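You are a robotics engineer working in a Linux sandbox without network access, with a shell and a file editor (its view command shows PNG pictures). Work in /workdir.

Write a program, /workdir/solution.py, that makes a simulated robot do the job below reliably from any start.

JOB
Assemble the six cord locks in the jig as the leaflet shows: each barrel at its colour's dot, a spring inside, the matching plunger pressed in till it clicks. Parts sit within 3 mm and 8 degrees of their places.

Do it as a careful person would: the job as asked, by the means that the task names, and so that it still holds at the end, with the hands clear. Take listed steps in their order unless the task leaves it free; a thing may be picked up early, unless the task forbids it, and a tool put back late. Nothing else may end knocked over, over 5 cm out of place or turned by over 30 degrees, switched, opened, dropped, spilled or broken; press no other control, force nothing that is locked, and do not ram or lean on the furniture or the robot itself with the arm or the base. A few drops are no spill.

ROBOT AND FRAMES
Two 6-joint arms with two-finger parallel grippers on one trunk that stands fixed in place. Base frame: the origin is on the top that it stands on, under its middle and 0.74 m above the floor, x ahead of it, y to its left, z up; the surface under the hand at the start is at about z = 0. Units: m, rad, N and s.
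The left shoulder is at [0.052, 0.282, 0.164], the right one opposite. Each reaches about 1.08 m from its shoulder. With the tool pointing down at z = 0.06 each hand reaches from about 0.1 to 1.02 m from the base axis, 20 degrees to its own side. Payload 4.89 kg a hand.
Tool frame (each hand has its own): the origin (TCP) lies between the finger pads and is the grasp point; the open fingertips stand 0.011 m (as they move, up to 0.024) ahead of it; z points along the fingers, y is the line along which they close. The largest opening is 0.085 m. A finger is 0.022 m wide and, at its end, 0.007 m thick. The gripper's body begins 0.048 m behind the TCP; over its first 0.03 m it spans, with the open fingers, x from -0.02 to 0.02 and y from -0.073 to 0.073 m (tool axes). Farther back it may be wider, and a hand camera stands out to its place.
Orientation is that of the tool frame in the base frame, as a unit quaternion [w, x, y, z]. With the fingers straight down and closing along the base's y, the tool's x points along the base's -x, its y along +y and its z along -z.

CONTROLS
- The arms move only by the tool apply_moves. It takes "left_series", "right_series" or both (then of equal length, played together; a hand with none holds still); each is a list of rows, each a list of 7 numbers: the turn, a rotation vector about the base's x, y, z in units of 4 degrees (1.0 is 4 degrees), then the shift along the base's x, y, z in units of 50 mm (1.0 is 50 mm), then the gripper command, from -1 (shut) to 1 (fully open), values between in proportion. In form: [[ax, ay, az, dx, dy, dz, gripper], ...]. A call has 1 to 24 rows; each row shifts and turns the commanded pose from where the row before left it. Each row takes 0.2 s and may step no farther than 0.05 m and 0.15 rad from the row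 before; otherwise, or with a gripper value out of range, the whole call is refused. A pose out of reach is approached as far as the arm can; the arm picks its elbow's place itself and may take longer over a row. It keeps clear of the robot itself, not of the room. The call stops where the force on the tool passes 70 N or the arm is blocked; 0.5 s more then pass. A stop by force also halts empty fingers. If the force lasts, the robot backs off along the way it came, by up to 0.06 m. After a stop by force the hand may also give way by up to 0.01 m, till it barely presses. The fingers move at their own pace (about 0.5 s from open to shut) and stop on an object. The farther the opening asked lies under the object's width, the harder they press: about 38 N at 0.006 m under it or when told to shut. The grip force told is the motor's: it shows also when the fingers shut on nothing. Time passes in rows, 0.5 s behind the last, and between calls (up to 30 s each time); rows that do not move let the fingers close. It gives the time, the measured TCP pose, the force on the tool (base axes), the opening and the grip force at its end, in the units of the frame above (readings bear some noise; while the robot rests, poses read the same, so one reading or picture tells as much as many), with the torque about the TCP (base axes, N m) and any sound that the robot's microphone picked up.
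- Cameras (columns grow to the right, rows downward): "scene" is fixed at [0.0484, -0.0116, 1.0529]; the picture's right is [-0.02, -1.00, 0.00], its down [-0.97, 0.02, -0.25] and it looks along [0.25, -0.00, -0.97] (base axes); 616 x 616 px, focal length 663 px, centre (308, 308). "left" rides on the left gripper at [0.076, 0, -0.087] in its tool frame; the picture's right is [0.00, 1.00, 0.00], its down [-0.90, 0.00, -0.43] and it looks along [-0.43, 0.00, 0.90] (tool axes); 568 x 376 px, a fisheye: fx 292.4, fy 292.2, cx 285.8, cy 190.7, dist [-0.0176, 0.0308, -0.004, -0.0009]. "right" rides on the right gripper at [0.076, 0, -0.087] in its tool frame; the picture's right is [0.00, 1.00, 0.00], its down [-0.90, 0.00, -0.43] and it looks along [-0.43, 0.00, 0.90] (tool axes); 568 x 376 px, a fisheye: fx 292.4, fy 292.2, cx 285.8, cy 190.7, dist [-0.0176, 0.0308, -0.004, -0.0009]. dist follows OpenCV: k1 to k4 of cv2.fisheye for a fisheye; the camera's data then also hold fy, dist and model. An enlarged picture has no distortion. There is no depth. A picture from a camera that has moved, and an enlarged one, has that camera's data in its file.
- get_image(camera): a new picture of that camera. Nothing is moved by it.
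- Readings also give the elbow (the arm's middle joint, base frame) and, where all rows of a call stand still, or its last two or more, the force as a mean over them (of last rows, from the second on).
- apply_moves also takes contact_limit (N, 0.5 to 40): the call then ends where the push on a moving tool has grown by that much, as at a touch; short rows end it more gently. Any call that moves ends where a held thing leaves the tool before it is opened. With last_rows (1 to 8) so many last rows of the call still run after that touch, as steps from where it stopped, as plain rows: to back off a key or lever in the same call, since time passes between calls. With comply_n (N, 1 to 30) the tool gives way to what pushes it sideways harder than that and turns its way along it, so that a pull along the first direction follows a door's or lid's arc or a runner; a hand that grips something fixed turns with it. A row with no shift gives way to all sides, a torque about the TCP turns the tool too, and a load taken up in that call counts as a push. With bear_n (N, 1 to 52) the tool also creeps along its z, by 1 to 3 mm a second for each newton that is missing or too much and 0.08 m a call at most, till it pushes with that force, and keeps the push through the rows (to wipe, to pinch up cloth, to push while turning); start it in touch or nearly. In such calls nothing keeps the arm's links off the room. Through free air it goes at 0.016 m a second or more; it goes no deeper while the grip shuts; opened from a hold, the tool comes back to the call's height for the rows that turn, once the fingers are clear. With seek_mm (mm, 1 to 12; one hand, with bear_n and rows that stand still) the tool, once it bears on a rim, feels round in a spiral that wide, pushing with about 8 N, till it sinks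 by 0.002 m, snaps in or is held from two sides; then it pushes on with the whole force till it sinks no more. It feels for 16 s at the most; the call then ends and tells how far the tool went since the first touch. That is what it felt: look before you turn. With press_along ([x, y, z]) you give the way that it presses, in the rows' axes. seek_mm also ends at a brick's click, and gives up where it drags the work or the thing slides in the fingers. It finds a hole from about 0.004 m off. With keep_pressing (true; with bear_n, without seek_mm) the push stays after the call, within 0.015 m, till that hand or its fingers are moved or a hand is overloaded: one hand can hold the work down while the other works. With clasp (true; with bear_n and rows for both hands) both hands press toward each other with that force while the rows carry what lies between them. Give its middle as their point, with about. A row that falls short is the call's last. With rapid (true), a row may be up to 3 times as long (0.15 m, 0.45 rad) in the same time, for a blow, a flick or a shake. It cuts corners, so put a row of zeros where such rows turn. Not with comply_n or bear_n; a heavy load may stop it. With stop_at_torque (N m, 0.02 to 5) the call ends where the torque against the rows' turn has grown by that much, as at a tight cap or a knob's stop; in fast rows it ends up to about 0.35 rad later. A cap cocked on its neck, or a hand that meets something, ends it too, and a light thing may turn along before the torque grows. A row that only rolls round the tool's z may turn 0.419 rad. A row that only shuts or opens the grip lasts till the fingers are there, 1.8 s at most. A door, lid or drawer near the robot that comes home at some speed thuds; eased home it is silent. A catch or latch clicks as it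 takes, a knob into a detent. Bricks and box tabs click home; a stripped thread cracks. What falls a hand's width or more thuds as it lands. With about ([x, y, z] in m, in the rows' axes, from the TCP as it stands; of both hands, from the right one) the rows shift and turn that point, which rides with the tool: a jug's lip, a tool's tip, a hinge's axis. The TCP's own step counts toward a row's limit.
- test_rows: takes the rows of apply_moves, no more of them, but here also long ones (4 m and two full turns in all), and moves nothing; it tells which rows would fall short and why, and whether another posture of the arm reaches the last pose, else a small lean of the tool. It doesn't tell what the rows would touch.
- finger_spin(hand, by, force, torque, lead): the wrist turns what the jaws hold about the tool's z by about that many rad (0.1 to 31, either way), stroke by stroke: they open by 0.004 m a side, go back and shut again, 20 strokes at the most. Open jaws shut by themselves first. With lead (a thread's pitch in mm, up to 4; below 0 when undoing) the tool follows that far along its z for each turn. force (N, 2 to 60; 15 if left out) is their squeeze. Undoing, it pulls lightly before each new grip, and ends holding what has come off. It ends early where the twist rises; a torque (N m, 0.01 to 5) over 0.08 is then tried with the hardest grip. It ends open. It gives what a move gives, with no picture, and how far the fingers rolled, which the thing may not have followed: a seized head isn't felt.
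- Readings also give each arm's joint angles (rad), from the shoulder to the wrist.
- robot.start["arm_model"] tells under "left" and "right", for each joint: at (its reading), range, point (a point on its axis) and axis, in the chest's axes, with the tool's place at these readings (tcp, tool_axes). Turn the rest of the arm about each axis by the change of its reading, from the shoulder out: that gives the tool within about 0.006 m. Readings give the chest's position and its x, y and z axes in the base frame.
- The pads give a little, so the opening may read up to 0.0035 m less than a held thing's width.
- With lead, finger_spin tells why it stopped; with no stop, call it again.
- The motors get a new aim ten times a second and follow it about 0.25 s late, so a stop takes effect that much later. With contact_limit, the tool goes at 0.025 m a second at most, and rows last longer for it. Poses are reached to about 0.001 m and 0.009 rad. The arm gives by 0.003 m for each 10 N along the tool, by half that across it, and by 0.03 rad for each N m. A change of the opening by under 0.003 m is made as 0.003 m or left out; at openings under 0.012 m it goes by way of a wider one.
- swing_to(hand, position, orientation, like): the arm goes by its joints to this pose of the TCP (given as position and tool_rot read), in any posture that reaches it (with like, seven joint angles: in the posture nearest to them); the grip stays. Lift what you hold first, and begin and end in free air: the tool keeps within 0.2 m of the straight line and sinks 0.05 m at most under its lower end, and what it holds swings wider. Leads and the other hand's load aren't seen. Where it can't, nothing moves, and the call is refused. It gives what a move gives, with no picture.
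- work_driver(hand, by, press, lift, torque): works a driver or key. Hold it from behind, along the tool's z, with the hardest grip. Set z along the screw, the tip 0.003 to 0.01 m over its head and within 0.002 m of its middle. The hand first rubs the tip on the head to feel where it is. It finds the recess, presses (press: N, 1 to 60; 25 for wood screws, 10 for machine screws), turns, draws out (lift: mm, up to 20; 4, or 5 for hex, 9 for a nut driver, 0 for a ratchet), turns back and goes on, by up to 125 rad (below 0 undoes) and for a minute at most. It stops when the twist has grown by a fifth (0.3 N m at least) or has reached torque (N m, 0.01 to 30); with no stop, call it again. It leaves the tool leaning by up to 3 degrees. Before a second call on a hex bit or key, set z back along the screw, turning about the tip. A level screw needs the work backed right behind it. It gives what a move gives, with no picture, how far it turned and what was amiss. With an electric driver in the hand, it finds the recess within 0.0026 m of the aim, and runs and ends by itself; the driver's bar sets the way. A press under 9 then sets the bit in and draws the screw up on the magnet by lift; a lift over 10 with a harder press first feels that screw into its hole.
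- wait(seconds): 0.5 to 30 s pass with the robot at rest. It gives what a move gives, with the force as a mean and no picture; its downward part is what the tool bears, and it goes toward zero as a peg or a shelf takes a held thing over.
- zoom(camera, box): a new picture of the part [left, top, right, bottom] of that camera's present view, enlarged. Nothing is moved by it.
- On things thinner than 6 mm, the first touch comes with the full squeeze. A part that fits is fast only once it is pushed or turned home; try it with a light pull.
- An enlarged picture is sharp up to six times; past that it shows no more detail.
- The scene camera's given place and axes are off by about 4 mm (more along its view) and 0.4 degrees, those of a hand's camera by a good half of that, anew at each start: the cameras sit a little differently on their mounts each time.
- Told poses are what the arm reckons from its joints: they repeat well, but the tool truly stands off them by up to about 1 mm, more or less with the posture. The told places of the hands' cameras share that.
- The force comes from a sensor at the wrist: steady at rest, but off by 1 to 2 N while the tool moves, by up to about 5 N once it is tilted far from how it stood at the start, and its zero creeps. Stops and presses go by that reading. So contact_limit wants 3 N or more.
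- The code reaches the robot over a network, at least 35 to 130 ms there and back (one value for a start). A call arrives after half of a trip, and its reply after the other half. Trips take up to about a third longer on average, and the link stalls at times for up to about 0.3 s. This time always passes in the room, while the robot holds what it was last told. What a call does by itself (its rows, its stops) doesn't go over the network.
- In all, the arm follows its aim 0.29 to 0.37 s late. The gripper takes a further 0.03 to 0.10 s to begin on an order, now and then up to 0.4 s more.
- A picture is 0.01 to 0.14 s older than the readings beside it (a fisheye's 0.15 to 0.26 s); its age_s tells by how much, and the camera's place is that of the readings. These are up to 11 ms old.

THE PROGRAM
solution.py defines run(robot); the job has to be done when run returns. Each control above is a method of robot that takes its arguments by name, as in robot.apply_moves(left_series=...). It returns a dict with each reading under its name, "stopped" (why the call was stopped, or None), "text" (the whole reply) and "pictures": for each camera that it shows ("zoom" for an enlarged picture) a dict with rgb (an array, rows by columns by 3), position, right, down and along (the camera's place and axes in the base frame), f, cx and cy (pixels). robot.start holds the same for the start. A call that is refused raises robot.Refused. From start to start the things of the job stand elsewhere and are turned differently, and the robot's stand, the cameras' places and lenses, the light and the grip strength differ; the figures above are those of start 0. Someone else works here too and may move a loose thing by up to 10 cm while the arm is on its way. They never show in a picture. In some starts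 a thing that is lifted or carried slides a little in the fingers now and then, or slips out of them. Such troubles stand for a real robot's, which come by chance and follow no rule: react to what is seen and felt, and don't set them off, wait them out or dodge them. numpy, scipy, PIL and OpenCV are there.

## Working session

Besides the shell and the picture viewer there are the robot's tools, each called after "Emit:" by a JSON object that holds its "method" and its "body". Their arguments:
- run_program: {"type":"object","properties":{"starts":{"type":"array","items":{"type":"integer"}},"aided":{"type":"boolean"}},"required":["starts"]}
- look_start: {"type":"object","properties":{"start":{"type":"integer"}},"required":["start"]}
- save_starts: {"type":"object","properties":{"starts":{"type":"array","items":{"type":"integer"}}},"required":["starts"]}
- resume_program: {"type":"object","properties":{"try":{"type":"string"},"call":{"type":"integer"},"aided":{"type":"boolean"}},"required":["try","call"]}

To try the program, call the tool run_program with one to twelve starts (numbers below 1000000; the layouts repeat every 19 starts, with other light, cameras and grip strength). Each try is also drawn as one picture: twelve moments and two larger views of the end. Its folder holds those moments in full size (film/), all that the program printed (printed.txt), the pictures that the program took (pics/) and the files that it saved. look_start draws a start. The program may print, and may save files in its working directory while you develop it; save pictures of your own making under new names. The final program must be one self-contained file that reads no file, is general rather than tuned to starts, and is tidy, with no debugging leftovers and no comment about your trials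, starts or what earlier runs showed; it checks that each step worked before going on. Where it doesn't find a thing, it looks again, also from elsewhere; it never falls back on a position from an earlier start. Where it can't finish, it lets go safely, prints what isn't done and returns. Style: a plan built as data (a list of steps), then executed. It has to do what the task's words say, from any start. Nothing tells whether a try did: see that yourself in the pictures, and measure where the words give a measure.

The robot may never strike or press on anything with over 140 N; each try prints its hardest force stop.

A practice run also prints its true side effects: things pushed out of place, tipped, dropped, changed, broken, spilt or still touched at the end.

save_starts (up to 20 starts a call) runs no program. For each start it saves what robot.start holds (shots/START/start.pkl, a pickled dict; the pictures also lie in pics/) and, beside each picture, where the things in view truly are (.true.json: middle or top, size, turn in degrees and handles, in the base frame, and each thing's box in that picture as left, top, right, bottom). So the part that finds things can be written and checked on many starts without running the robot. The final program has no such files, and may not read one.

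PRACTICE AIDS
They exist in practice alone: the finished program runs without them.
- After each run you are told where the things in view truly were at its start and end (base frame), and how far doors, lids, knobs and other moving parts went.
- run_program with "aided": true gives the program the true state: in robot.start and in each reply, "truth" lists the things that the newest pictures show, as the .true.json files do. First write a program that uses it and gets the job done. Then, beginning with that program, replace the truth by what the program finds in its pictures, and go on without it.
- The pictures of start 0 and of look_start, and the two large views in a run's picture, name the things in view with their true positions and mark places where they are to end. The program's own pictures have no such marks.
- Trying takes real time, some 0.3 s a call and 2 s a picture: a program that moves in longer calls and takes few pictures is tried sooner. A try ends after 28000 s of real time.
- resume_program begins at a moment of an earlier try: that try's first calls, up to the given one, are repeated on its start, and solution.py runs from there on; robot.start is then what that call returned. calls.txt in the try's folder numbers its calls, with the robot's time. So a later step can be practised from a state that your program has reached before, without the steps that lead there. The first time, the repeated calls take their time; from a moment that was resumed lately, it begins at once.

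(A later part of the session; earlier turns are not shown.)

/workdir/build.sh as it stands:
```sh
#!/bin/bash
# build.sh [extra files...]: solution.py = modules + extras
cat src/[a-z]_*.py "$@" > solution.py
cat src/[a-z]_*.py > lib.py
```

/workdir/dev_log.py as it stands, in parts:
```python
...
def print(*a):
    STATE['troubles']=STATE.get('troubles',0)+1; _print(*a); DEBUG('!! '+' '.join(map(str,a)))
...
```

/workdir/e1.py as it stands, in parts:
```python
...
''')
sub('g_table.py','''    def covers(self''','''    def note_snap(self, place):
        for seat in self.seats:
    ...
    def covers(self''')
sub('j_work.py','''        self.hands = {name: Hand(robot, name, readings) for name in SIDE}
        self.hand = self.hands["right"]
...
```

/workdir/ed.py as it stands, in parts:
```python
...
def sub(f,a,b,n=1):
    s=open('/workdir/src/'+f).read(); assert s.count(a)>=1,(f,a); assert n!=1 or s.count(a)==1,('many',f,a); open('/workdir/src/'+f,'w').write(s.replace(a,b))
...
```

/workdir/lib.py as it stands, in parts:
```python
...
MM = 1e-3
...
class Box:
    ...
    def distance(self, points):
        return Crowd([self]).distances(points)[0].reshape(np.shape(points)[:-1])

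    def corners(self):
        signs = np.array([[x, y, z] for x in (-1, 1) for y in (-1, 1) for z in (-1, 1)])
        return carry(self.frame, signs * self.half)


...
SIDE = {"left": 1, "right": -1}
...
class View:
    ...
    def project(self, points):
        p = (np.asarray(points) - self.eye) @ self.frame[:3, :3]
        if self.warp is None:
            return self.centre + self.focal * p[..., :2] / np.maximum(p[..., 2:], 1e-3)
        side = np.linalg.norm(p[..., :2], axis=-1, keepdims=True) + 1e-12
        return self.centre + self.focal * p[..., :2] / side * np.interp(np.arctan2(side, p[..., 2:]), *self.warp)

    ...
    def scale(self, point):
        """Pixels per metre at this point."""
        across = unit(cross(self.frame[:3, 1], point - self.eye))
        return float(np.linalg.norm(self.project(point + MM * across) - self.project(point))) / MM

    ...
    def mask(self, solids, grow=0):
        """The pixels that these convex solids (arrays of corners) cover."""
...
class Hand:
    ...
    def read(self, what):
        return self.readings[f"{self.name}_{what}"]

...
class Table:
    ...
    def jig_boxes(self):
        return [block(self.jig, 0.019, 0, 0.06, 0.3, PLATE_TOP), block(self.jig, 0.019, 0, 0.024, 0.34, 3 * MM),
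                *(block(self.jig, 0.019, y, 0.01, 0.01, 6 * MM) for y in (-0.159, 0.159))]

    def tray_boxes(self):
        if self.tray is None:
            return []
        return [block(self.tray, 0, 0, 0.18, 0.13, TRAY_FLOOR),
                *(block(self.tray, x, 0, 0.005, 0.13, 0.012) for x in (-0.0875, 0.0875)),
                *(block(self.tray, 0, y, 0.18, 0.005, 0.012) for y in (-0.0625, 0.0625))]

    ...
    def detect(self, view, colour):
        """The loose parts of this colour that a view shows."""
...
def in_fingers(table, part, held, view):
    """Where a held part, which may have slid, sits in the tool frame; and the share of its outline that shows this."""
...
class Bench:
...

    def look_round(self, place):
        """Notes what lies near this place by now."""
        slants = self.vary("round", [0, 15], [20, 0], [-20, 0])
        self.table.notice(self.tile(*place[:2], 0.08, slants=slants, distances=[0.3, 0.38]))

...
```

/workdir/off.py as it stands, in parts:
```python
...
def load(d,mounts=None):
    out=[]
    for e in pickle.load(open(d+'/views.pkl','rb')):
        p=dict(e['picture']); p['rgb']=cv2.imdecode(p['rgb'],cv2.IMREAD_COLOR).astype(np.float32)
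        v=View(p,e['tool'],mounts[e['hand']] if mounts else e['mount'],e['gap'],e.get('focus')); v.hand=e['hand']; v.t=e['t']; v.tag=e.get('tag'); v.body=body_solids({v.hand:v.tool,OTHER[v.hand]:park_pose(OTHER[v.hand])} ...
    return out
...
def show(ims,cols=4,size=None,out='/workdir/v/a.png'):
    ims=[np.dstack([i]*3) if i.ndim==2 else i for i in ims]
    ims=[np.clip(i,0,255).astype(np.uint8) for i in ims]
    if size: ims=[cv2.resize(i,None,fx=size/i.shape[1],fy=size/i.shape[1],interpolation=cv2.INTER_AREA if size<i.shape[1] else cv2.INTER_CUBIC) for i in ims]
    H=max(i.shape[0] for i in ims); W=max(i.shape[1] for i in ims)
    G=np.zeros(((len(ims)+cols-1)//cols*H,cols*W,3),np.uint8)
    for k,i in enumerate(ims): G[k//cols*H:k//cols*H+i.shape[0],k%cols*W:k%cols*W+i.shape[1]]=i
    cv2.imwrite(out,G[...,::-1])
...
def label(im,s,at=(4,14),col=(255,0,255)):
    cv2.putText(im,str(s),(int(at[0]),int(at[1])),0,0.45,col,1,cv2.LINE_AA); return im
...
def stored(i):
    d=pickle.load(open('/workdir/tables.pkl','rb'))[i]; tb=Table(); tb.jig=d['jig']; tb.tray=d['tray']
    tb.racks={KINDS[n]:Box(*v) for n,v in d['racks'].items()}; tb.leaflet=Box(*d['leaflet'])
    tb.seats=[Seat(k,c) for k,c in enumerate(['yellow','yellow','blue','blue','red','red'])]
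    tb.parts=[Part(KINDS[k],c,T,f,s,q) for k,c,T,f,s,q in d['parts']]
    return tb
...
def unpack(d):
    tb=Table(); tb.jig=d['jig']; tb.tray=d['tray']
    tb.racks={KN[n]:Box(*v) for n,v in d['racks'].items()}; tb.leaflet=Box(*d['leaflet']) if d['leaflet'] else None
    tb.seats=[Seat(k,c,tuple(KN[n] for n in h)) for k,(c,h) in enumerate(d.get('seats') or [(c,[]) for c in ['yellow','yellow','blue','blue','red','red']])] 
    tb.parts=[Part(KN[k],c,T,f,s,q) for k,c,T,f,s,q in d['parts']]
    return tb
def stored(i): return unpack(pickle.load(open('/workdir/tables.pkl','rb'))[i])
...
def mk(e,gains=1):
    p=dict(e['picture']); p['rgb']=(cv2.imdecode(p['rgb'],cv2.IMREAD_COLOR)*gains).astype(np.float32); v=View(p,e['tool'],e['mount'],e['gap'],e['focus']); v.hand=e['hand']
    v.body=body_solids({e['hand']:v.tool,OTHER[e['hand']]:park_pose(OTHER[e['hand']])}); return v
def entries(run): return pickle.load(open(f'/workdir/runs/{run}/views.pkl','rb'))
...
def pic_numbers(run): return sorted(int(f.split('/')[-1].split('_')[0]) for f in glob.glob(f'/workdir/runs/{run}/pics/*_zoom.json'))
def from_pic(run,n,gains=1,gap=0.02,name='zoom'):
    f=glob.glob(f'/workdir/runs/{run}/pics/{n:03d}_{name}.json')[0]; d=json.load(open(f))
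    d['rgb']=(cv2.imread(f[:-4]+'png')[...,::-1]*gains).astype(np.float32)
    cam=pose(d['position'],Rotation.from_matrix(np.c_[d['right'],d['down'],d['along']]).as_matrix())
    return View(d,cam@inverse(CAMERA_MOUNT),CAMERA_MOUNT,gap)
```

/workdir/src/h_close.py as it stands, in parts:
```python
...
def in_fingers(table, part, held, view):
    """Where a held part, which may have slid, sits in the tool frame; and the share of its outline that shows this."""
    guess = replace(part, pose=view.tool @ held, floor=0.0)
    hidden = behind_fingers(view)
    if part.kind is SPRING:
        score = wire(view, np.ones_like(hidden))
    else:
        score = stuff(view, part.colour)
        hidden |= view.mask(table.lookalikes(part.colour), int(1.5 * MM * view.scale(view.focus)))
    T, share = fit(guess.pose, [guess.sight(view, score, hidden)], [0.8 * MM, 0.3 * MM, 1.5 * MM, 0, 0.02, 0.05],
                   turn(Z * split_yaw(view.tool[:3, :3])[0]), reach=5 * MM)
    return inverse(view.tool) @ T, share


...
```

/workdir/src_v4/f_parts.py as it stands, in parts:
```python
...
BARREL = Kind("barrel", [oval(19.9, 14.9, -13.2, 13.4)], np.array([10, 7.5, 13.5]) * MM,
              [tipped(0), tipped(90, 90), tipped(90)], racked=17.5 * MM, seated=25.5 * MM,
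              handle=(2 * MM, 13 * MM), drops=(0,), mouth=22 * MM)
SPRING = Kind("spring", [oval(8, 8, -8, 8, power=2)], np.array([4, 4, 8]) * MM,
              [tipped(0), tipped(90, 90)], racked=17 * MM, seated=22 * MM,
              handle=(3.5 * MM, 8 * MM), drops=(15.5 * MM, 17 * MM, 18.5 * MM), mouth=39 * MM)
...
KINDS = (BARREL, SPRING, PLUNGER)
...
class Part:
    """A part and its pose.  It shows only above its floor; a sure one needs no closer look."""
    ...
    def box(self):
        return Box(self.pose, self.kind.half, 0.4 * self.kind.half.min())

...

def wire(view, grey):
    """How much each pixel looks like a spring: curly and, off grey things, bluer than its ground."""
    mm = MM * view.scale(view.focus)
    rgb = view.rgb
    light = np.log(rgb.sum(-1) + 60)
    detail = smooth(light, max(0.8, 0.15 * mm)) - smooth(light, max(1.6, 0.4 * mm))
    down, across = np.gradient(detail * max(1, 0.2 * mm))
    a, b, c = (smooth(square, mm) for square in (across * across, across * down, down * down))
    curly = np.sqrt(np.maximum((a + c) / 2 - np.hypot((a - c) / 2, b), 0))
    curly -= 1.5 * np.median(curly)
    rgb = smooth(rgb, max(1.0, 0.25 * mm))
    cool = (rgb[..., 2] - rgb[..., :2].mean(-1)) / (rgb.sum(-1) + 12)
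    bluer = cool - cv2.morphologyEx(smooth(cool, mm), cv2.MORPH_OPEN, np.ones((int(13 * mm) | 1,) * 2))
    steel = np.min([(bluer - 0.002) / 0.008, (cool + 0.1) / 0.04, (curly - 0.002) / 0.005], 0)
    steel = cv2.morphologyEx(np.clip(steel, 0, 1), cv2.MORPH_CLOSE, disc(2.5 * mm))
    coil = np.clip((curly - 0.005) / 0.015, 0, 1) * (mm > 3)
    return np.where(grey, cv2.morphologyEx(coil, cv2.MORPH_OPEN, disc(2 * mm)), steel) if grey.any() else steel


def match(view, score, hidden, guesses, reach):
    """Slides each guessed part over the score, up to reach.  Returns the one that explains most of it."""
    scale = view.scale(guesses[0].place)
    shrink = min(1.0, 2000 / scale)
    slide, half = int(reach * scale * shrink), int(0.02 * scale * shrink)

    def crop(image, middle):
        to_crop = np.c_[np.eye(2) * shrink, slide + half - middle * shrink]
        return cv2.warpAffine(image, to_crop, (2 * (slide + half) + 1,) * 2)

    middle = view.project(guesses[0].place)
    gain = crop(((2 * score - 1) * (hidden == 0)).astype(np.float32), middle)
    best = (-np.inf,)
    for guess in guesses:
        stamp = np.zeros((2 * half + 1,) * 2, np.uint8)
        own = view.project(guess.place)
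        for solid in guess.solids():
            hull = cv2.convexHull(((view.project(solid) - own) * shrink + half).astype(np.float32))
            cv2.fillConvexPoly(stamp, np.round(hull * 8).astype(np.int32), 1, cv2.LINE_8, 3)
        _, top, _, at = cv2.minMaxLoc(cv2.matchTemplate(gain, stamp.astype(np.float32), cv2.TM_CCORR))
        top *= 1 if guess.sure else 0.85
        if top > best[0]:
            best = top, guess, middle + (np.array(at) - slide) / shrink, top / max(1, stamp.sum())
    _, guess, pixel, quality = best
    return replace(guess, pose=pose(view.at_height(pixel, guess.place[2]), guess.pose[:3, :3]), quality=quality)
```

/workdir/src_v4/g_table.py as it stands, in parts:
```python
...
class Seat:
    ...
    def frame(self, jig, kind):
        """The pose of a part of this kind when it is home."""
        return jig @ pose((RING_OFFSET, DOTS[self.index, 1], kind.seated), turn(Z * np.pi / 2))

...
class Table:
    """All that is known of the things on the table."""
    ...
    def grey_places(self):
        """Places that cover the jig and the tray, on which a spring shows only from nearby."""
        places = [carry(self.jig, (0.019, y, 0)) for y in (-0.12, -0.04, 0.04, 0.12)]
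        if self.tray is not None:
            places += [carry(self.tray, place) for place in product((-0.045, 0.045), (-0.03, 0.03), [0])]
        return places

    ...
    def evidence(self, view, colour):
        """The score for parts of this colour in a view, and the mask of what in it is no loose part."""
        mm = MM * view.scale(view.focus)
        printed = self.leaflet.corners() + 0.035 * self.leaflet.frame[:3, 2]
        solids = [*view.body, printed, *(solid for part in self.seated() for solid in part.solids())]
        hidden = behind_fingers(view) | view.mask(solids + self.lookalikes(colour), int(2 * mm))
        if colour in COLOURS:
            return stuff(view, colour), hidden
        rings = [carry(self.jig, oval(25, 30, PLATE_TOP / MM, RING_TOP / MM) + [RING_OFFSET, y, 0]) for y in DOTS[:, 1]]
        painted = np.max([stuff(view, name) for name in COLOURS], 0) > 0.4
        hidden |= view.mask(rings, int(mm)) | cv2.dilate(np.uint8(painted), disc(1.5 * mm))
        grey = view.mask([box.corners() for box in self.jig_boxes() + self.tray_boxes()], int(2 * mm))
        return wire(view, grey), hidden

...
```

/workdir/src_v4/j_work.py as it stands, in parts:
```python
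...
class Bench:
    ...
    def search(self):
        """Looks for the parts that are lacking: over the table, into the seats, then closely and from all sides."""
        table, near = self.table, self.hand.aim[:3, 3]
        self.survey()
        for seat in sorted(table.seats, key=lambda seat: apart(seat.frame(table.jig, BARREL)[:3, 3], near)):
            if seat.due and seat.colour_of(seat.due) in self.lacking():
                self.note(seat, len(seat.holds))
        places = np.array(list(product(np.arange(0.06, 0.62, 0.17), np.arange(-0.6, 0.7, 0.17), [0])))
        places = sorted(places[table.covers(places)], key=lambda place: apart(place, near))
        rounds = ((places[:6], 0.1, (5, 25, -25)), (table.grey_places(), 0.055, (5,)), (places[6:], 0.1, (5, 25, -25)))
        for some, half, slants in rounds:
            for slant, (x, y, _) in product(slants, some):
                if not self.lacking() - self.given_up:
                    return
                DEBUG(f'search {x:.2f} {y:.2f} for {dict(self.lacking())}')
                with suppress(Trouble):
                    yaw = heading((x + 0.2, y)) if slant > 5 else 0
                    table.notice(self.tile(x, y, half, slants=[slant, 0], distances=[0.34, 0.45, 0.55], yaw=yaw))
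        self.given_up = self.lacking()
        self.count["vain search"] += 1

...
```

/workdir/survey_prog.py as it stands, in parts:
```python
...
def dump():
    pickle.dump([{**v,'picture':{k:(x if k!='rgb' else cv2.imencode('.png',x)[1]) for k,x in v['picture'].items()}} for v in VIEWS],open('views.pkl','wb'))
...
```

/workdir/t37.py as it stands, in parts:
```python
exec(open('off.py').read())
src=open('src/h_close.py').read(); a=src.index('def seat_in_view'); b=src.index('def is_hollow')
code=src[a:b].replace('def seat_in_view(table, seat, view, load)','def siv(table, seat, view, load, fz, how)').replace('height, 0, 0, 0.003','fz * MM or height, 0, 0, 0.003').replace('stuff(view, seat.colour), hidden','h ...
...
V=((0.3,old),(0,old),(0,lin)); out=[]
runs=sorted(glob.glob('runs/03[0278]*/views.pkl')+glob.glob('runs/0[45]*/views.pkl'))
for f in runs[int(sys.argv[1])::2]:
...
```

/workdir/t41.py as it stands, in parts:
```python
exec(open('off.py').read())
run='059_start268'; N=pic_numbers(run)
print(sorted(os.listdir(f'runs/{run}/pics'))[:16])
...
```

View /workdir/v/a.png

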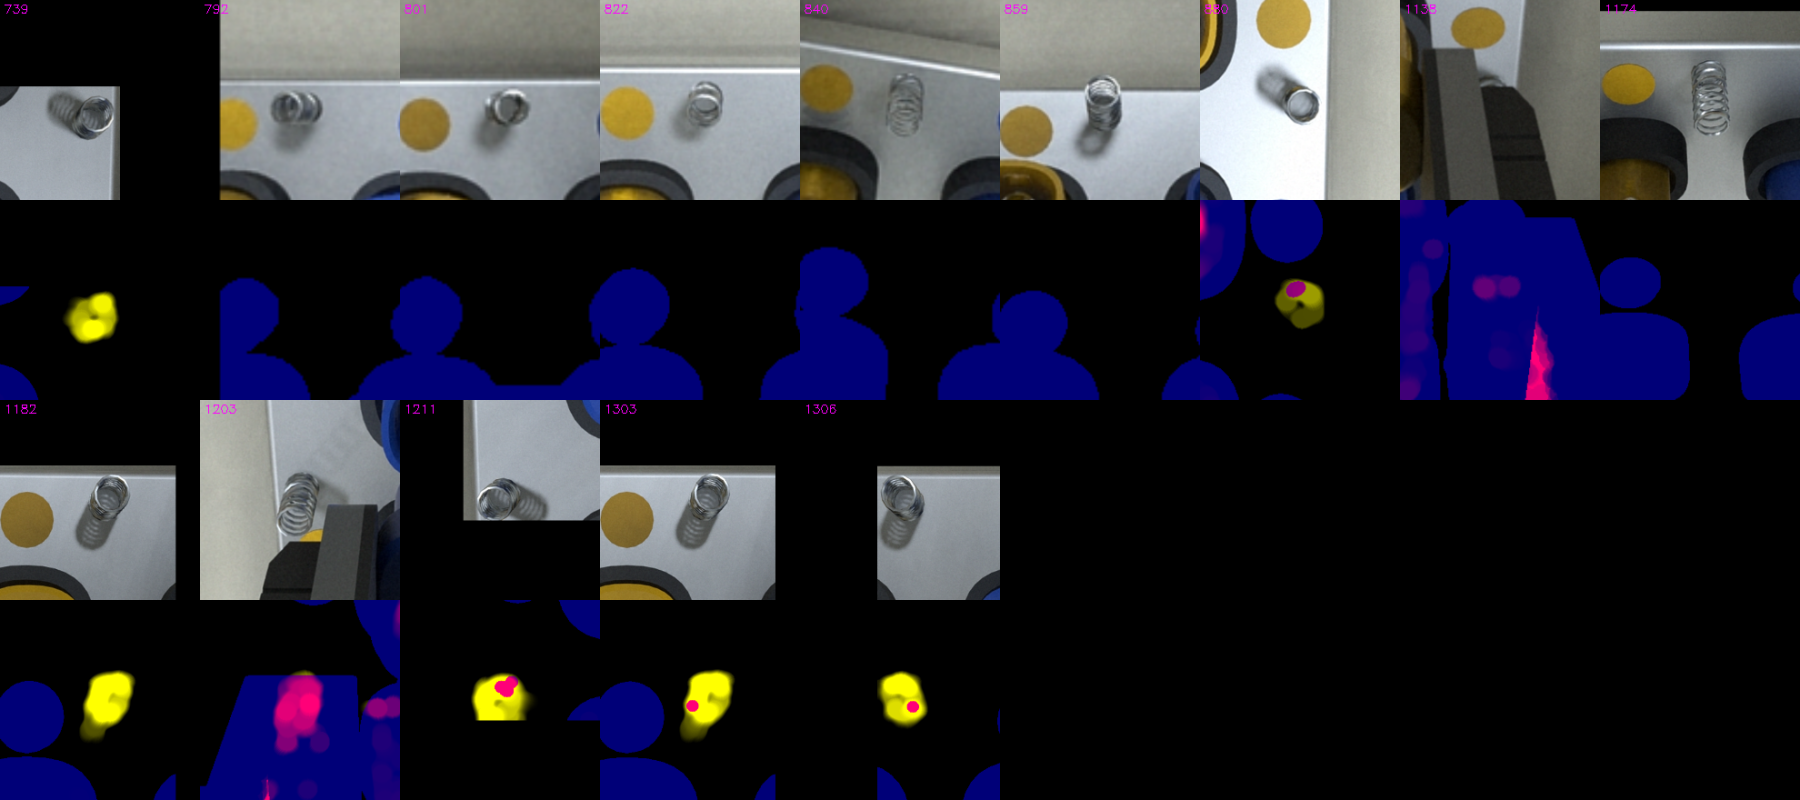

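```bash
cd /workdir; cat > t43.py <<'E'
exec(open('off.py').read())
src=open('src/f_parts.py').read(); a=src.index('def wire'); b=src.index('def match')
code=src[a:b]
import re
code=re.sub(r'coil = .*','coil = np.clip((curly - PAR[0]) / PAR[1], 0, 1) * (mm > PAR[2])',code); exec(code)
VAR=[(0.005,0.015,3),(0.004,0.011,2),(0.003,0.009,2),(0.002,0.008,2)]
items=[]
for f in sorted(glob.glob('runs/0[2345]*/views.pkl')):
    run=f.split('/')[1]
    try: E=entries(run)
    except Exception: continue
    for k,e in enumerate(E):
        if e['tag'] in('search','look_round') and e['table']['jig'] is not None and e['picture']['f']>500: items.append((run,k,mk(e),unpack(e['table'])))
run='059_start268'
for n in pic_numbers(run):
    if 410<n<700 or 820<n<900:
        tb=stored(2); tb.parts=[]
        for s in tb.seats: s.holds=(BARREL,)
        items.append((run,n,from_pic(run,n),tb))
print(len(items)); out=[]
for run,k,v,tb in items[int(sys.argv[1])::2]:
    mm=v.scale(v.focus)*MM
    if mm<2 or not v.mask([b.corners() for b in tb.jig_boxes()+tb.tray_boxes()]).any(): continue
    out.append(None)
    for i,PAR in enumerate(VAR):
        for p in tb.detect(v,'steel'):
            if min(b.distance(p.place*[1,1,0]) for b in tb.jig_boxes()+tb.tray_boxes())<0.008:
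                px=v.project(p.place); s=v.scale(p.place)*MM
                out.append((i,run,k,p.place,p.quality,mm,cv2.warpAffine(v.rgb,np.c_[np.eye(2)*4/s,70-px*4/s],(140,140))))
pickle.dump(out,open(f'/tmp/w{sys.argv[1]}.pkl','wb'))
E
time (python3 t43.py 0 & python3 t43.py 1; wait)
cat > t44.py <<'E'
exec(open('off.py').read())
R=pickle.load(open('/tmp/w0.pkl','rb'))+pickle.load(open('/tmp/w1.pkl','rb')); print('views',R.count(None) if 0 else sum(r is None for r in R)); R=[r for r in R if r is not None]
print(Counter(r[0] for r in R))
G={}
for r in R: G.setdefault((r[1],r[2],tuple((r[3][:2]*50).round())),[]).append(r)
ims=[]
for key,g in sorted(G.items())[:91]:
    im=g[0][6].copy(); label(im,f'{key[0][:3]}/{key[0][9:]} {key[1]}'); label(im,' '.join(next((f'{r[4]*100:.0f}' for r in g if r[0]==i),'-') for i in range(4)),(4,134),(255,0,0)); label(im,f'{g[0][5]:.1f}',(110,30)); ims.append(im)
show(ims,13)
E
python3 t44.py
```

```text
Still running in the background as job /tmp/bash_jobs.1000/ad9c20d87252 (pid 16837).bash: 16842 Killed                     python3 t43.py 1
```

View /workdir/v/a.png

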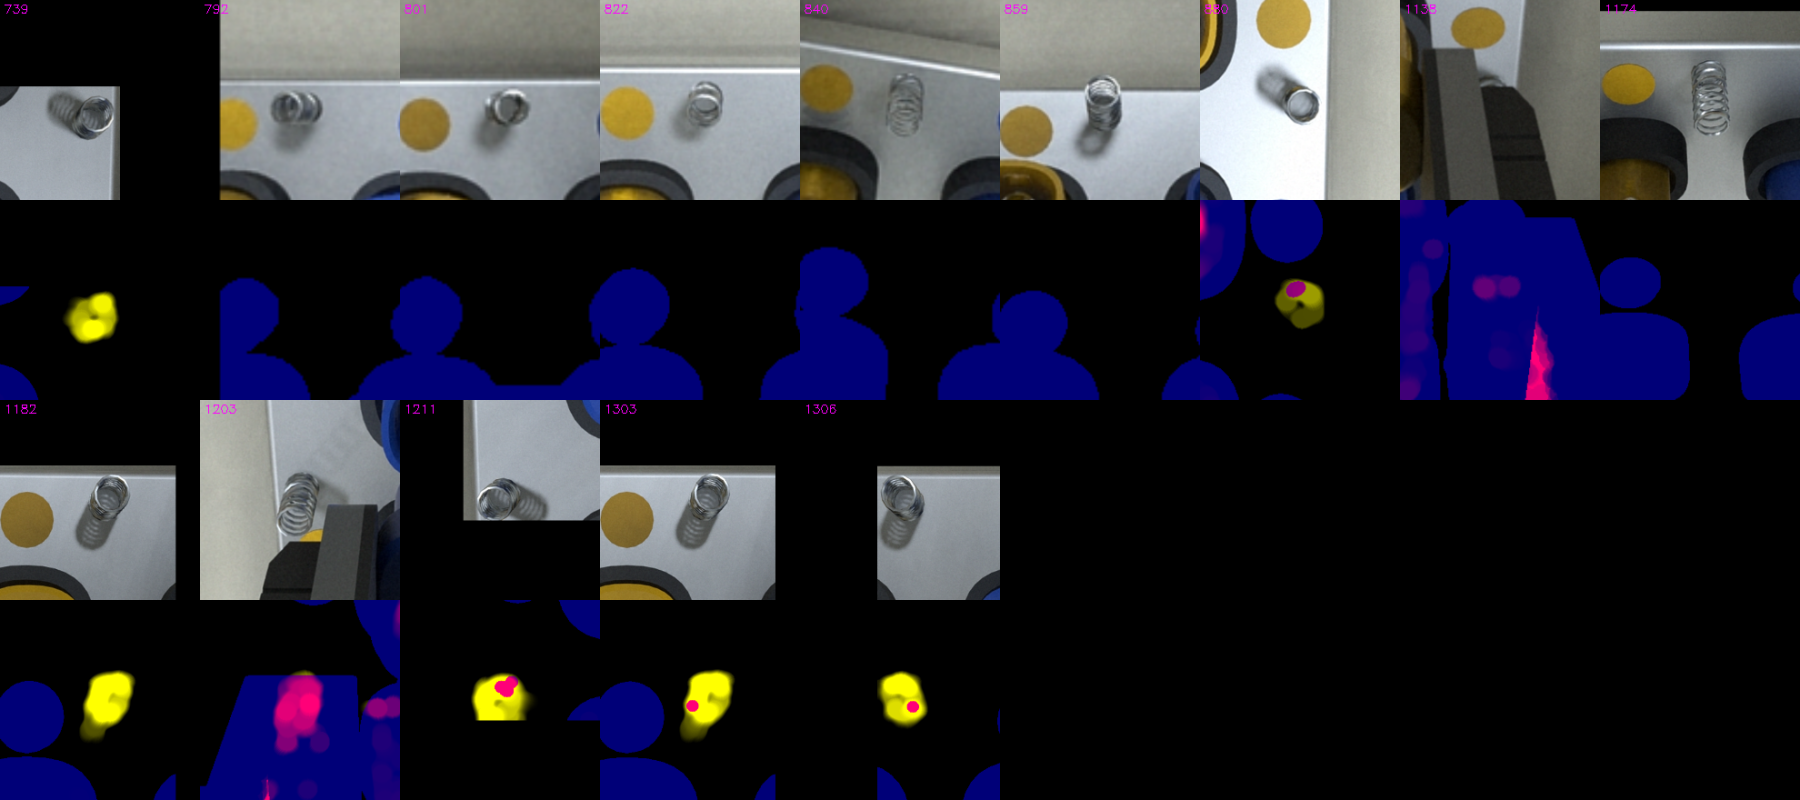

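```bash
cd /workdir; kill -- -$(cat /tmp/bash_jobs.1000/ad9c20d87252/pid) 2>/dev/null; free -m | head -2; cat > t43.py <<'E'
exec(open('off.py').read())
src=open('src/f_parts.py').read(); a=src.index('def wire'); b=src.index('def match')
code=src[a:b]
import re
code=re.sub(r'coil = .*','coil = np.clip((curly - PAR[0]) / PAR[1], 0, 1) * (mm > PAR[2])',code); exec(code)
VAR=[(0.005,0.015,3),(0.004,0.011,2),(0.003,0.009,2),(0.002,0.008,2)]
half=int(sys.argv[1])
def items():
    run='059_start268'
    for n in pic_numbers(run)[half::2]:
        if 410<n<520 or 820<n<900:
            tb=stored(2); tb.parts=[]
            for s in tb.seats: s.holds=(BARREL,)
            yield run,n,from_pic(run,n),tb
    for f in sorted(glob.glob('runs/0[345]*/views.pkl'))[half::2]:
        run=f.split('/')[1]
        try: E=entries(run)
        except Exception: continue
        for k,e in enumerate(E):
            if e['tag'] in('search','look_round') and e['table']['jig'] is not None and e['picture']['f']>500: yield run,k,mk(e),unpack(e['table'])
out=[]; t0=time.time()
for run,k,v,tb in items():
    if time.time()-t0>450: break
    mm=v.scale(v.focus)*MM
    if mm<2 or v.mask([b.corners() for b in tb.jig_boxes()+tb.tray_boxes()]).mean()<0.03: continue
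    out.append(None)
    for i,PAR in enumerate(VAR):
        for p in tb.detect(v,'steel'):
            if min(b.distance(p.place*[1,1,0]) for b in tb.jig_boxes()+tb.tray_boxes())<0.008:
                px=v.project(p.place); s=v.scale(p.place)*MM
                out.append((i,run,k,p.place,p.quality,mm,cv2.warpAffine(v.rgb,np.c_[np.eye(2)*4/s,70-px*4/s],(140,140))))
pickle.dump(out,open(f'/tmp/w{half}.pkl','wb')); print(run,time.time()-t0)
E
(python3 t43.py 0 & python3 t43.py 1; wait)
cat > t44.py <<'E'
exec(open('off.py').read())
R=pickle.load(open('/tmp/w0.pkl','rb'))+pickle.load(open('/tmp/w1.pkl','rb')); print('views',sum(r is None for r in R)); R=[r for r in R if r is not None]
print(Counter(r[0] for r in R))
G={}
for r in R: G.setdefault((r[1],r[2],tuple((r[3][:2]*50).round())),[]).append(r)
ims=[]; print(len(G))
for key,g in sorted(G.items(),reverse=True)[:91]:
    im=g[0][6].copy(); label(im,f'{key[0][:3]}/{key[0][9:]} {key[1]}'); label(im,' '.join(next((f'{r[4]*100:.0f}' for r in g if r[0]==i),'-') for i in range(4)),(4,134),(255,0,0)); label(im,f'{g[0][5]:.1f}',(110,30)); ims.append(im)
show(ims,13,out='/workdir/v/b.png')
E
python3 t44.py
```

```text
               total        used        free      shared  buff/cache   available
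Mem:            3984         301        3747          13         118        3682
058_start223 20.51495671272278
058_start261 96.664146900177
views 445
Counter({3: 51, 2: 40, 1: 31})
52
```

View /workdir/v/b.png

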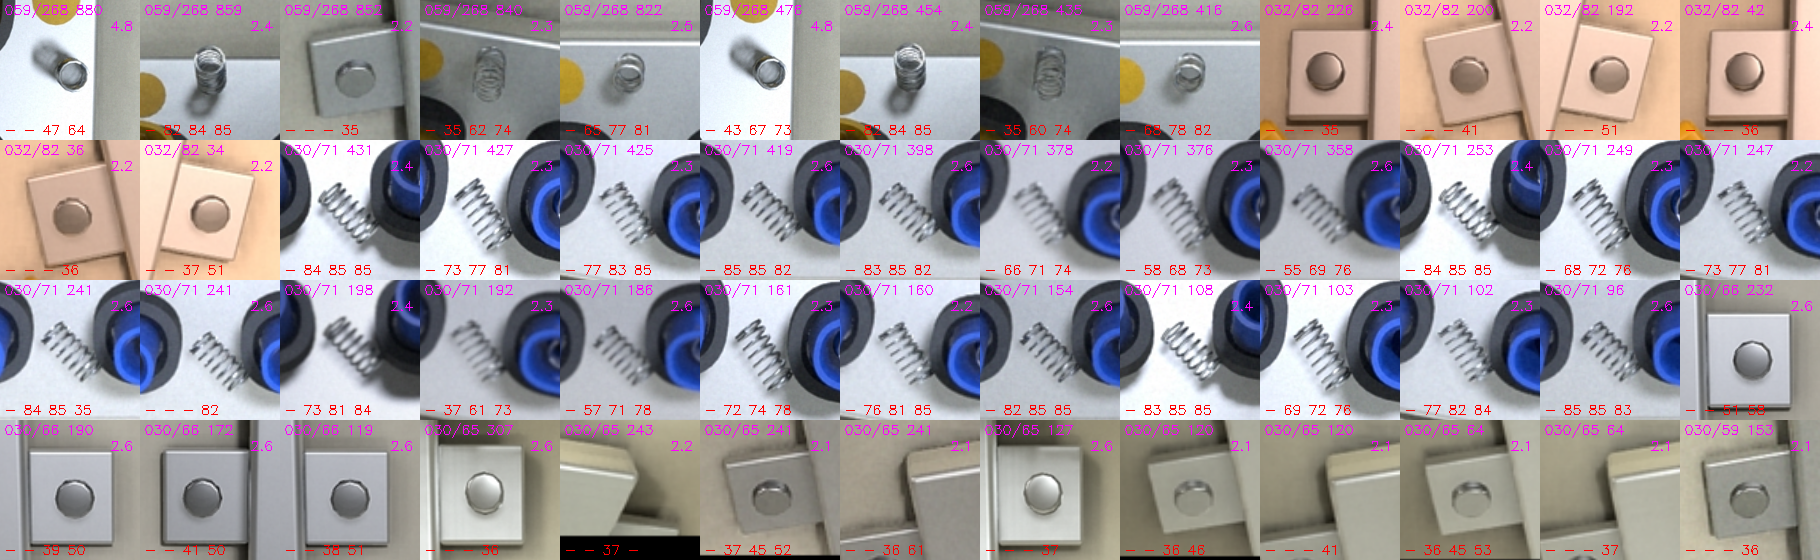

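```bash
cd /workdir; cat dev_stuck.py | head -40; cat > t45.py <<'E'
exec(open('off.py').read())
src=open('src/f_parts.py').read(); a=src.index('def wire'); b=src.index('def match')
import re
exec(re.sub(r'coil = .*','coil = np.clip((curly - PAR[0]) / PAR[1], 0, 1) * (mm > PAR[2])',src[a:b]))
out=[]
for f in sorted(glob.glob('runs/03[78]*/views.pkl')+glob.glob('runs/0[45]*/views.pkl')):
    for k,e in enumerate(entries(f.split('/')[1])):
        if e['tag']!='line_up' or not e['load'] or e['load'][0]!='spring': continue
        tb=unpack(e['table']); v=mk(e); kind,col,held,goal=e['load']; r=[]
        for PAR in ((0.005,0.015,3),(0.003,0.009,2)):
            h,share=in_fingers(tb,Part(SPRING,col,v.tool@held),held,v); r.append([*(h-held)[:3,3]*1000,share])
        out.append(r)
out=np.array(out); print(len(out)); print('mean',out.mean(0)); print('sd',out.std(0)); print('max',abs(out).max(0)); print('min share',np.percentile(out[:,:,3],[0,5,25],axis=0)); print('diff',abs(out[:,0]-out[:,1]).max(0))
E
python3 t45.py
```

```text
def run(robot):
    b = Bench(robot); b.get_ready(); b.survey()
    T = np.array([[-0.4802078821960759, 0.8097550841082688, -0.33718999634860225, 0.20726026936457337], [0.6634664941144693, 0.5867674916123259, 0.4642371398051151, -0.32813482238965463], [0.5737705125433118, -0.0007839309852999132, -0.8190157412333391, 0.07713907155940782], [0.0, 0.0, 0.0, 1.0]])
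    JOINT_RANGE[2, 0] = 0.04
    b.use("left"); b.hand.grip(0.027); b.travel(shifted(T, [-0.001, 0.003, -0.002]))
    JOINT_RANGE[2, 0] = 0.3
    b.hand.move(shifted(T, [0.003, -0.012, -0.005]))
    print("stuck at", b.hand.read("joint angles"), b.hand.pose[:3, 3] * 1000)
    try:
        b.park()
    except Trouble as e:
        print(e)
    b.recover()
    print("after", b.hand.read("joint angles"), b.hand.pose[:3, 3] * 1000)
    b.park()
    print("parked", b.hand.is_at(park_pose("left")))
161
mean [[-0.115  0.008 -0.346  0.364]
 [-0.012 -0.002 -0.156  0.22 ]]
sd [[0.272 0.082 0.636 0.172]
 [0.341 0.078 0.807 0.136]]
max [[0.86  0.384 2.374 0.836]
 [1.371 0.461 3.849 0.683]]
min share [[0.    0.   ]
 [0.14  0.02 ]
 [0.244 0.133]]
diff [1.324 0.494 3.681 0.615]
```

```bash
cd /workdir; python3 - <<'E'
import json,glob,re,numpy as np
run='runs/059_start275'
print(open(run+'/printed.txt').read())
L=[l.split() for l in open(run+'/calls.txt')]
print(set(' '.join(l[3:]) for l in L))
E
ls runs/059_start275/film
```

```text
set the barrel in seat 2: the yellow barrel is no longer there
All six cord locks are assembled.

{'wait', 'get_image', 'zoom', 'apply_moves'}
00_0s.png
01_35s.png
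02_74s.png
03_111s.png
04_159s.png
05_223s.png
06_311s.png
07_428s.png
08_588s.png
09_688s.png
10_806s.png
11_938s.png
```

```bash
cd /workdir; python3 - <<'E'
from ed import *
sub('f_parts.py','''def wire(view, grey):
    """How much each pixel looks like a spring: curly and, off grey things, bluer than its ground."""''','''def wire(view, grey, faintest=0.003):
    """How much each pixel looks like a spring: curly and, off grey things, bluer than its ground."""''')
sub('f_parts.py','coil = np.clip((curly - 0.005) / 0.015, 0, 1) * (mm > 3)','coil = np.clip((curly / faintest - 1) / 3, 0, 1) * (mm > 2)')
sub('h_close.py','score = wire(view, np.ones_like(hidden))','score = wire(view, np.ones_like(hidden), faintest=0.005)')
sub('g_table.py','''        hidden |= view.mask(rings, int(mm)) |''','''        bolts = [box.corners() for box in self.jig_boxes()[2:]]
        hidden |= view.mask(rings + bolts, int(mm)) |''')
sub('j_work.py','''        rounds = ((places[:6], 0.1, (5, 25, -25)), (table.grey_places(), 0.055, (5,)), (places[6:], 0.1, (5, 25, -25)))
        for some, half, slants in rounds:
            for slant, (x, y, _) in product(slants, some):
''','''        for some, half in ((places[:6], 0.1), (table.grey_places(), 0.055), (places[6:], 0.1)):
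            for slant, (x, y, _) in product((5, 25, -25), some):
''')
E
cat > dev_resume.py <<'E'

HOLDS=[2,2,1,1,1,1]
_racks=Table.find_racks
def _fr(self,views):
    if not STATE.get('preset'):
        STATE['preset']=1
        for s,n in zip(self.seats,HOLDS):
            s.holds=KINDS[:n]; s.seen={k:s.frame(self.jig,k) for k in s.holds}; s.clicked=n==3
    return _racks(self,views)
Table.find_racks=_fr
_run2=run
def run(robot):
    robot.start['pictures']=dict(robot.start.get('pictures') or {})
    for n in SIDE: robot.start['pictures'][n]=robot.get_image(camera=n)['pictures'][n]
    _run2(robot)
E
./build.sh dev_log.py dev_resume.py; grep -n "bolts" -B3 -A4 src/g_table.py; sed -n 396,402p runs/059_start268/calls.txt
```

```text
225-            return stuff(view, colour), hidden
226-        rings = [carry(self.jig, oval(25, 30, PLATE_TOP / MM, RING_TOP / MM) + [RING_OFFSET, y, 0]) for y in DOTS[:, 1]]
227-        painted = np.max([stuff(view, name) for name in COLOURS], 0) > 0.4
228:        bolts = [box.corners() for box in self.jig_boxes()[2:]]
229:        hidden |= view.mask(rings + bolts, int(mm)) | cv2.dilate(np.uint8(painted), disc(1.5 * mm))
230-        grey = view.mask([box.corners() for box in self.jig_boxes() + self.tray_boxes()], int(2 * mm))
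231-        return wire(view, grey), hidden
232-
233-    def guesses(self, view, pixel, kind, colour):
396 573.2 s zoom
397 575.4 s apply_moves
398 576.5 s wait
399 576.7 s zoom
400 579.6 s apply_moves
401 580.7 s wait
402 580.8 s zoom
```

Emit:
{"method": "resume_program", "body": {"try": "059_start268", "call": 369}}

```text
start 268: the program ran to its end; ended at 1269 s after 500 calls; force stops 0; side effects: none; picture: runs/060_start268/film.png
truly, at the start (base frame, m): red barrel middle [0.258, 0.403, 0.018], turned -110.0 degrees; small spring middle [0.257, 0.276, 0.008], turned -112.0 degrees; red barrel middle [0.239, 0.463, 0.018], turned -132.0 degrees; blue barrel middle [0.198, 0.384, 0.018], turned -115.0 degrees; small spring middle [0.072, 0.084, 0.008], turned -113.0 degrees; blue barrel middle [0.279, 0.442, 0.018], turned -98.0 degrees; small spring middle [0.166, 0.043, 0.008], turned -46.0 degrees; yellow barrel middle [0.218, 0.423, 0.018], turned -124.0 degrees; small spring middle [0.134, -0.012, 0.008], turned -77.0 degrees; yellow barrel middle [0.237, 0.363, 0.018], turned -107.0 degrees; small spring middle [0.065, 0.036, 0.008], turned -159.0 degrees; red plunger middle [0.195, -0.185, 0.017], turned -74.0 degrees; red plunger middle [0.406, -0.259, 0.007], turned -113.0 degrees; blue plunger middle [0.182, -0.142, 0.017], turned -74.0 degrees; blue plunger middle [0.344, -0.042, 0.007], turned -109.0 degrees; yellow plunger middle [0.208, -0.228, 0.017], turned -74.0 degrees
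truly, at the end (base frame, m): red barrel middle [0.295, 0.187, 0.026], turned -90.0 degrees; red barrel middle [0.295, 0.232, 0.026], turned 89.0 degrees; blue barrel middle [0.295, 0.142, 0.026], turned 89.0 degrees; blue barrel middle [0.295, 0.097, 0.026], turned -90.0 degrees; yellow barrel middle [0.295, 0.052, 0.026], turned 89.0 degrees; yellow barrel middle [0.295, 0.008, 0.026], turned -90.0 degrees; red plunger middle [0.295, 0.187, 0.042], turned 89.0 degrees; red plunger middle [0.295, 0.232, 0.042], turned -91.0 degrees; blue plunger middle [0.295, 0.097, 0.042], turned -91.0 degrees; blue plunger middle [0.295, 0.142, 0.042], turned 87.0 degrees; yellow plunger middle [0.295, 0.008, 0.042], turned 91.0 degrees; yellow plunger middle [0.295, 0.052, 0.042], turned 89.0 degrees
set the spring in seat 6: the steel spring is not where it seemed to be
All six cord locks are assembled.
```

```bash
cd /workdir; grep -v 'top \|content\|heard' runs/060_start268/log.txt | cut -c1-200 | sed -n 1,50p
```

```text
[548 v1 c7] gains [101.3 100.7  98.1] mount [-1.4 -0.4  4.3] 0.94
[550 v4 c11] gains [101.1 100.6  98.3] mount [ 1.4  1.1 -0.9] 0.91
[593 v16 c48] jig [-0.2  0.5 -0. ] [272.3 119.3  -0. ] 0.0 1.00
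[593 v16 c48] survey 10 views 9 parts racks 2 tray False lacking {'steel': 1}
[634 v26 c79] survey 10 views 10 parts racks 2 tray False lacking {}
[634 v26 c79] steel spring for 2 at [65.6 34.6  8. ] right c4.1 30/40>90/40 
[647 v27 c83] refit [-0.3  1.7  0. ] 0 q 0.99
[654 v27 c88] grip gap 7.5 of 8.0 F 35.7 off [ 0.3 -0.  -0.1]
[659 v28 c92] held [-0.7  0.  -0.4] [-0.  -0.3  0. ] share 0.46
[659 v28 c92] seat [-1.3  2.1  0. ]
[663 v28 c95] lower short 0.2 of 0 at [ 0.1 -0.   0.2]
[668 v29 c100] steel spring for 3 at [166.5  42.3   8. ] right c1.6 0/10>90/10 
[681 v30 c104] refit [-0.   0.7 -0. ] 0 q 0.95
[688 v30 c109] grip gap 7.2 of 8.0 F 36.6 off [ 0.2 -0.   0.2]
[694 v31 c113] held [0.  0.1 0.3] [-0.  -0.1  0.1] share 0.61
[694 v31 c113] seat [ 0.   0.6 -0. ]
[698 v31 c116] lower short 0.3 of 0 at [-0.1  0.1  0.3]
[709 v32 c122] steel spring for 4 at [72.3 83.3  8. ] left c1.0 -60/0>-90/-0 
[718 v33 c126] refit [-0.   0.5  0. ] -0 q 0.94
[725 v33 c131] grip gap 7.5 of 8.0 F 36.5 off [-0.4 -0.  -0.4]
[730 v34 c135] held [0.2 0.1 0.4] [-0.   0.1 -0.1] share 0.29
[730 v34 c135] seat [-0.3  0.3  0. ]
[734 v34 c138] lower short 0.1 of 0 at [ 0.  -0.7  0.1]
[747 v37 c149] inspect steel spring -> steel spring [330.9 459.4   8. ] axis [ 0. -0. 10.] x [10.  -0.1 -0. ] q 0.03
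[747 v37 c149] !! set the spring in seat 6: the steel spring is not where it seemed to be
[786 v47 c180] survey 10 views 6 parts racks 2 tray False lacking {'steel': 1}
[795 v48 c184] search 0.40 0.42 for {'steel': 1}
[799 v49 c187] search 0.23 0.42 for {'steel': 1}
[802 v50 c190] search 0.40 0.25 for {'steel': 1}
[806 v51 c193] search 0.23 0.25 for {'steel': 1}
[809 v52 c196] search 0.40 0.59 for {'steel': 1}
[814 v53 c199] search 0.57 0.42 for {'steel': 1}
[818 v54 c202] search 0.40 0.42 for {'steel': 1}
[824 v55 c205] search 0.23 0.42 for {'steel': 1}
[827 v56 c208] search 0.40 0.25 for {'steel': 1}
[831 v57 c211] search 0.23 0.25 for {'steel': 1}
[834 v58 c214] search 0.40 0.59 for {'steel': 1}
[842 v59 c218] search 0.57 0.42 for {'steel': 1}
[846 v60 c221] search 0.40 0.42 for {'steel': 1}
[853 v61 c224] search 0.23 0.42 for {'steel': 1}
[859 v62 c227] search 0.40 0.25 for {'steel': 1}
[862 v63 c230] search 0.23 0.25 for {'steel': 1}
[865 v64 c233] search 0.40 0.59 for {'steel': 1}
[869 v65 c236] search 0.57 0.42 for {'steel': 1}
[875 v66 c239] search 0.29 -0.00 for {'steel': 1}
[882 v67 c242] search 0.29 0.08 for {'steel': 1}
[893 v70 c251] inspect steel spring -> steel spring [268.9  69.8  19.9] axis [-0.  0. 10.] x [10.   0.8  0. ] q 0.63
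[893 v70 c251] steel spring for 5 at [268.9  69.8  19.9] left c1.0 -55/0>-90/-0 
[901 v71 c255] refit [-0.6 -0.2 -0. ] 0 q 0.98
[908 v71 c260] grip gap 7.5 of 8.0 F 37.3 off [ 0.2  0.  -0.2]
```

```bash
cd /workdir; ./build.sh dev_log.py
```

```text
(no output)
```

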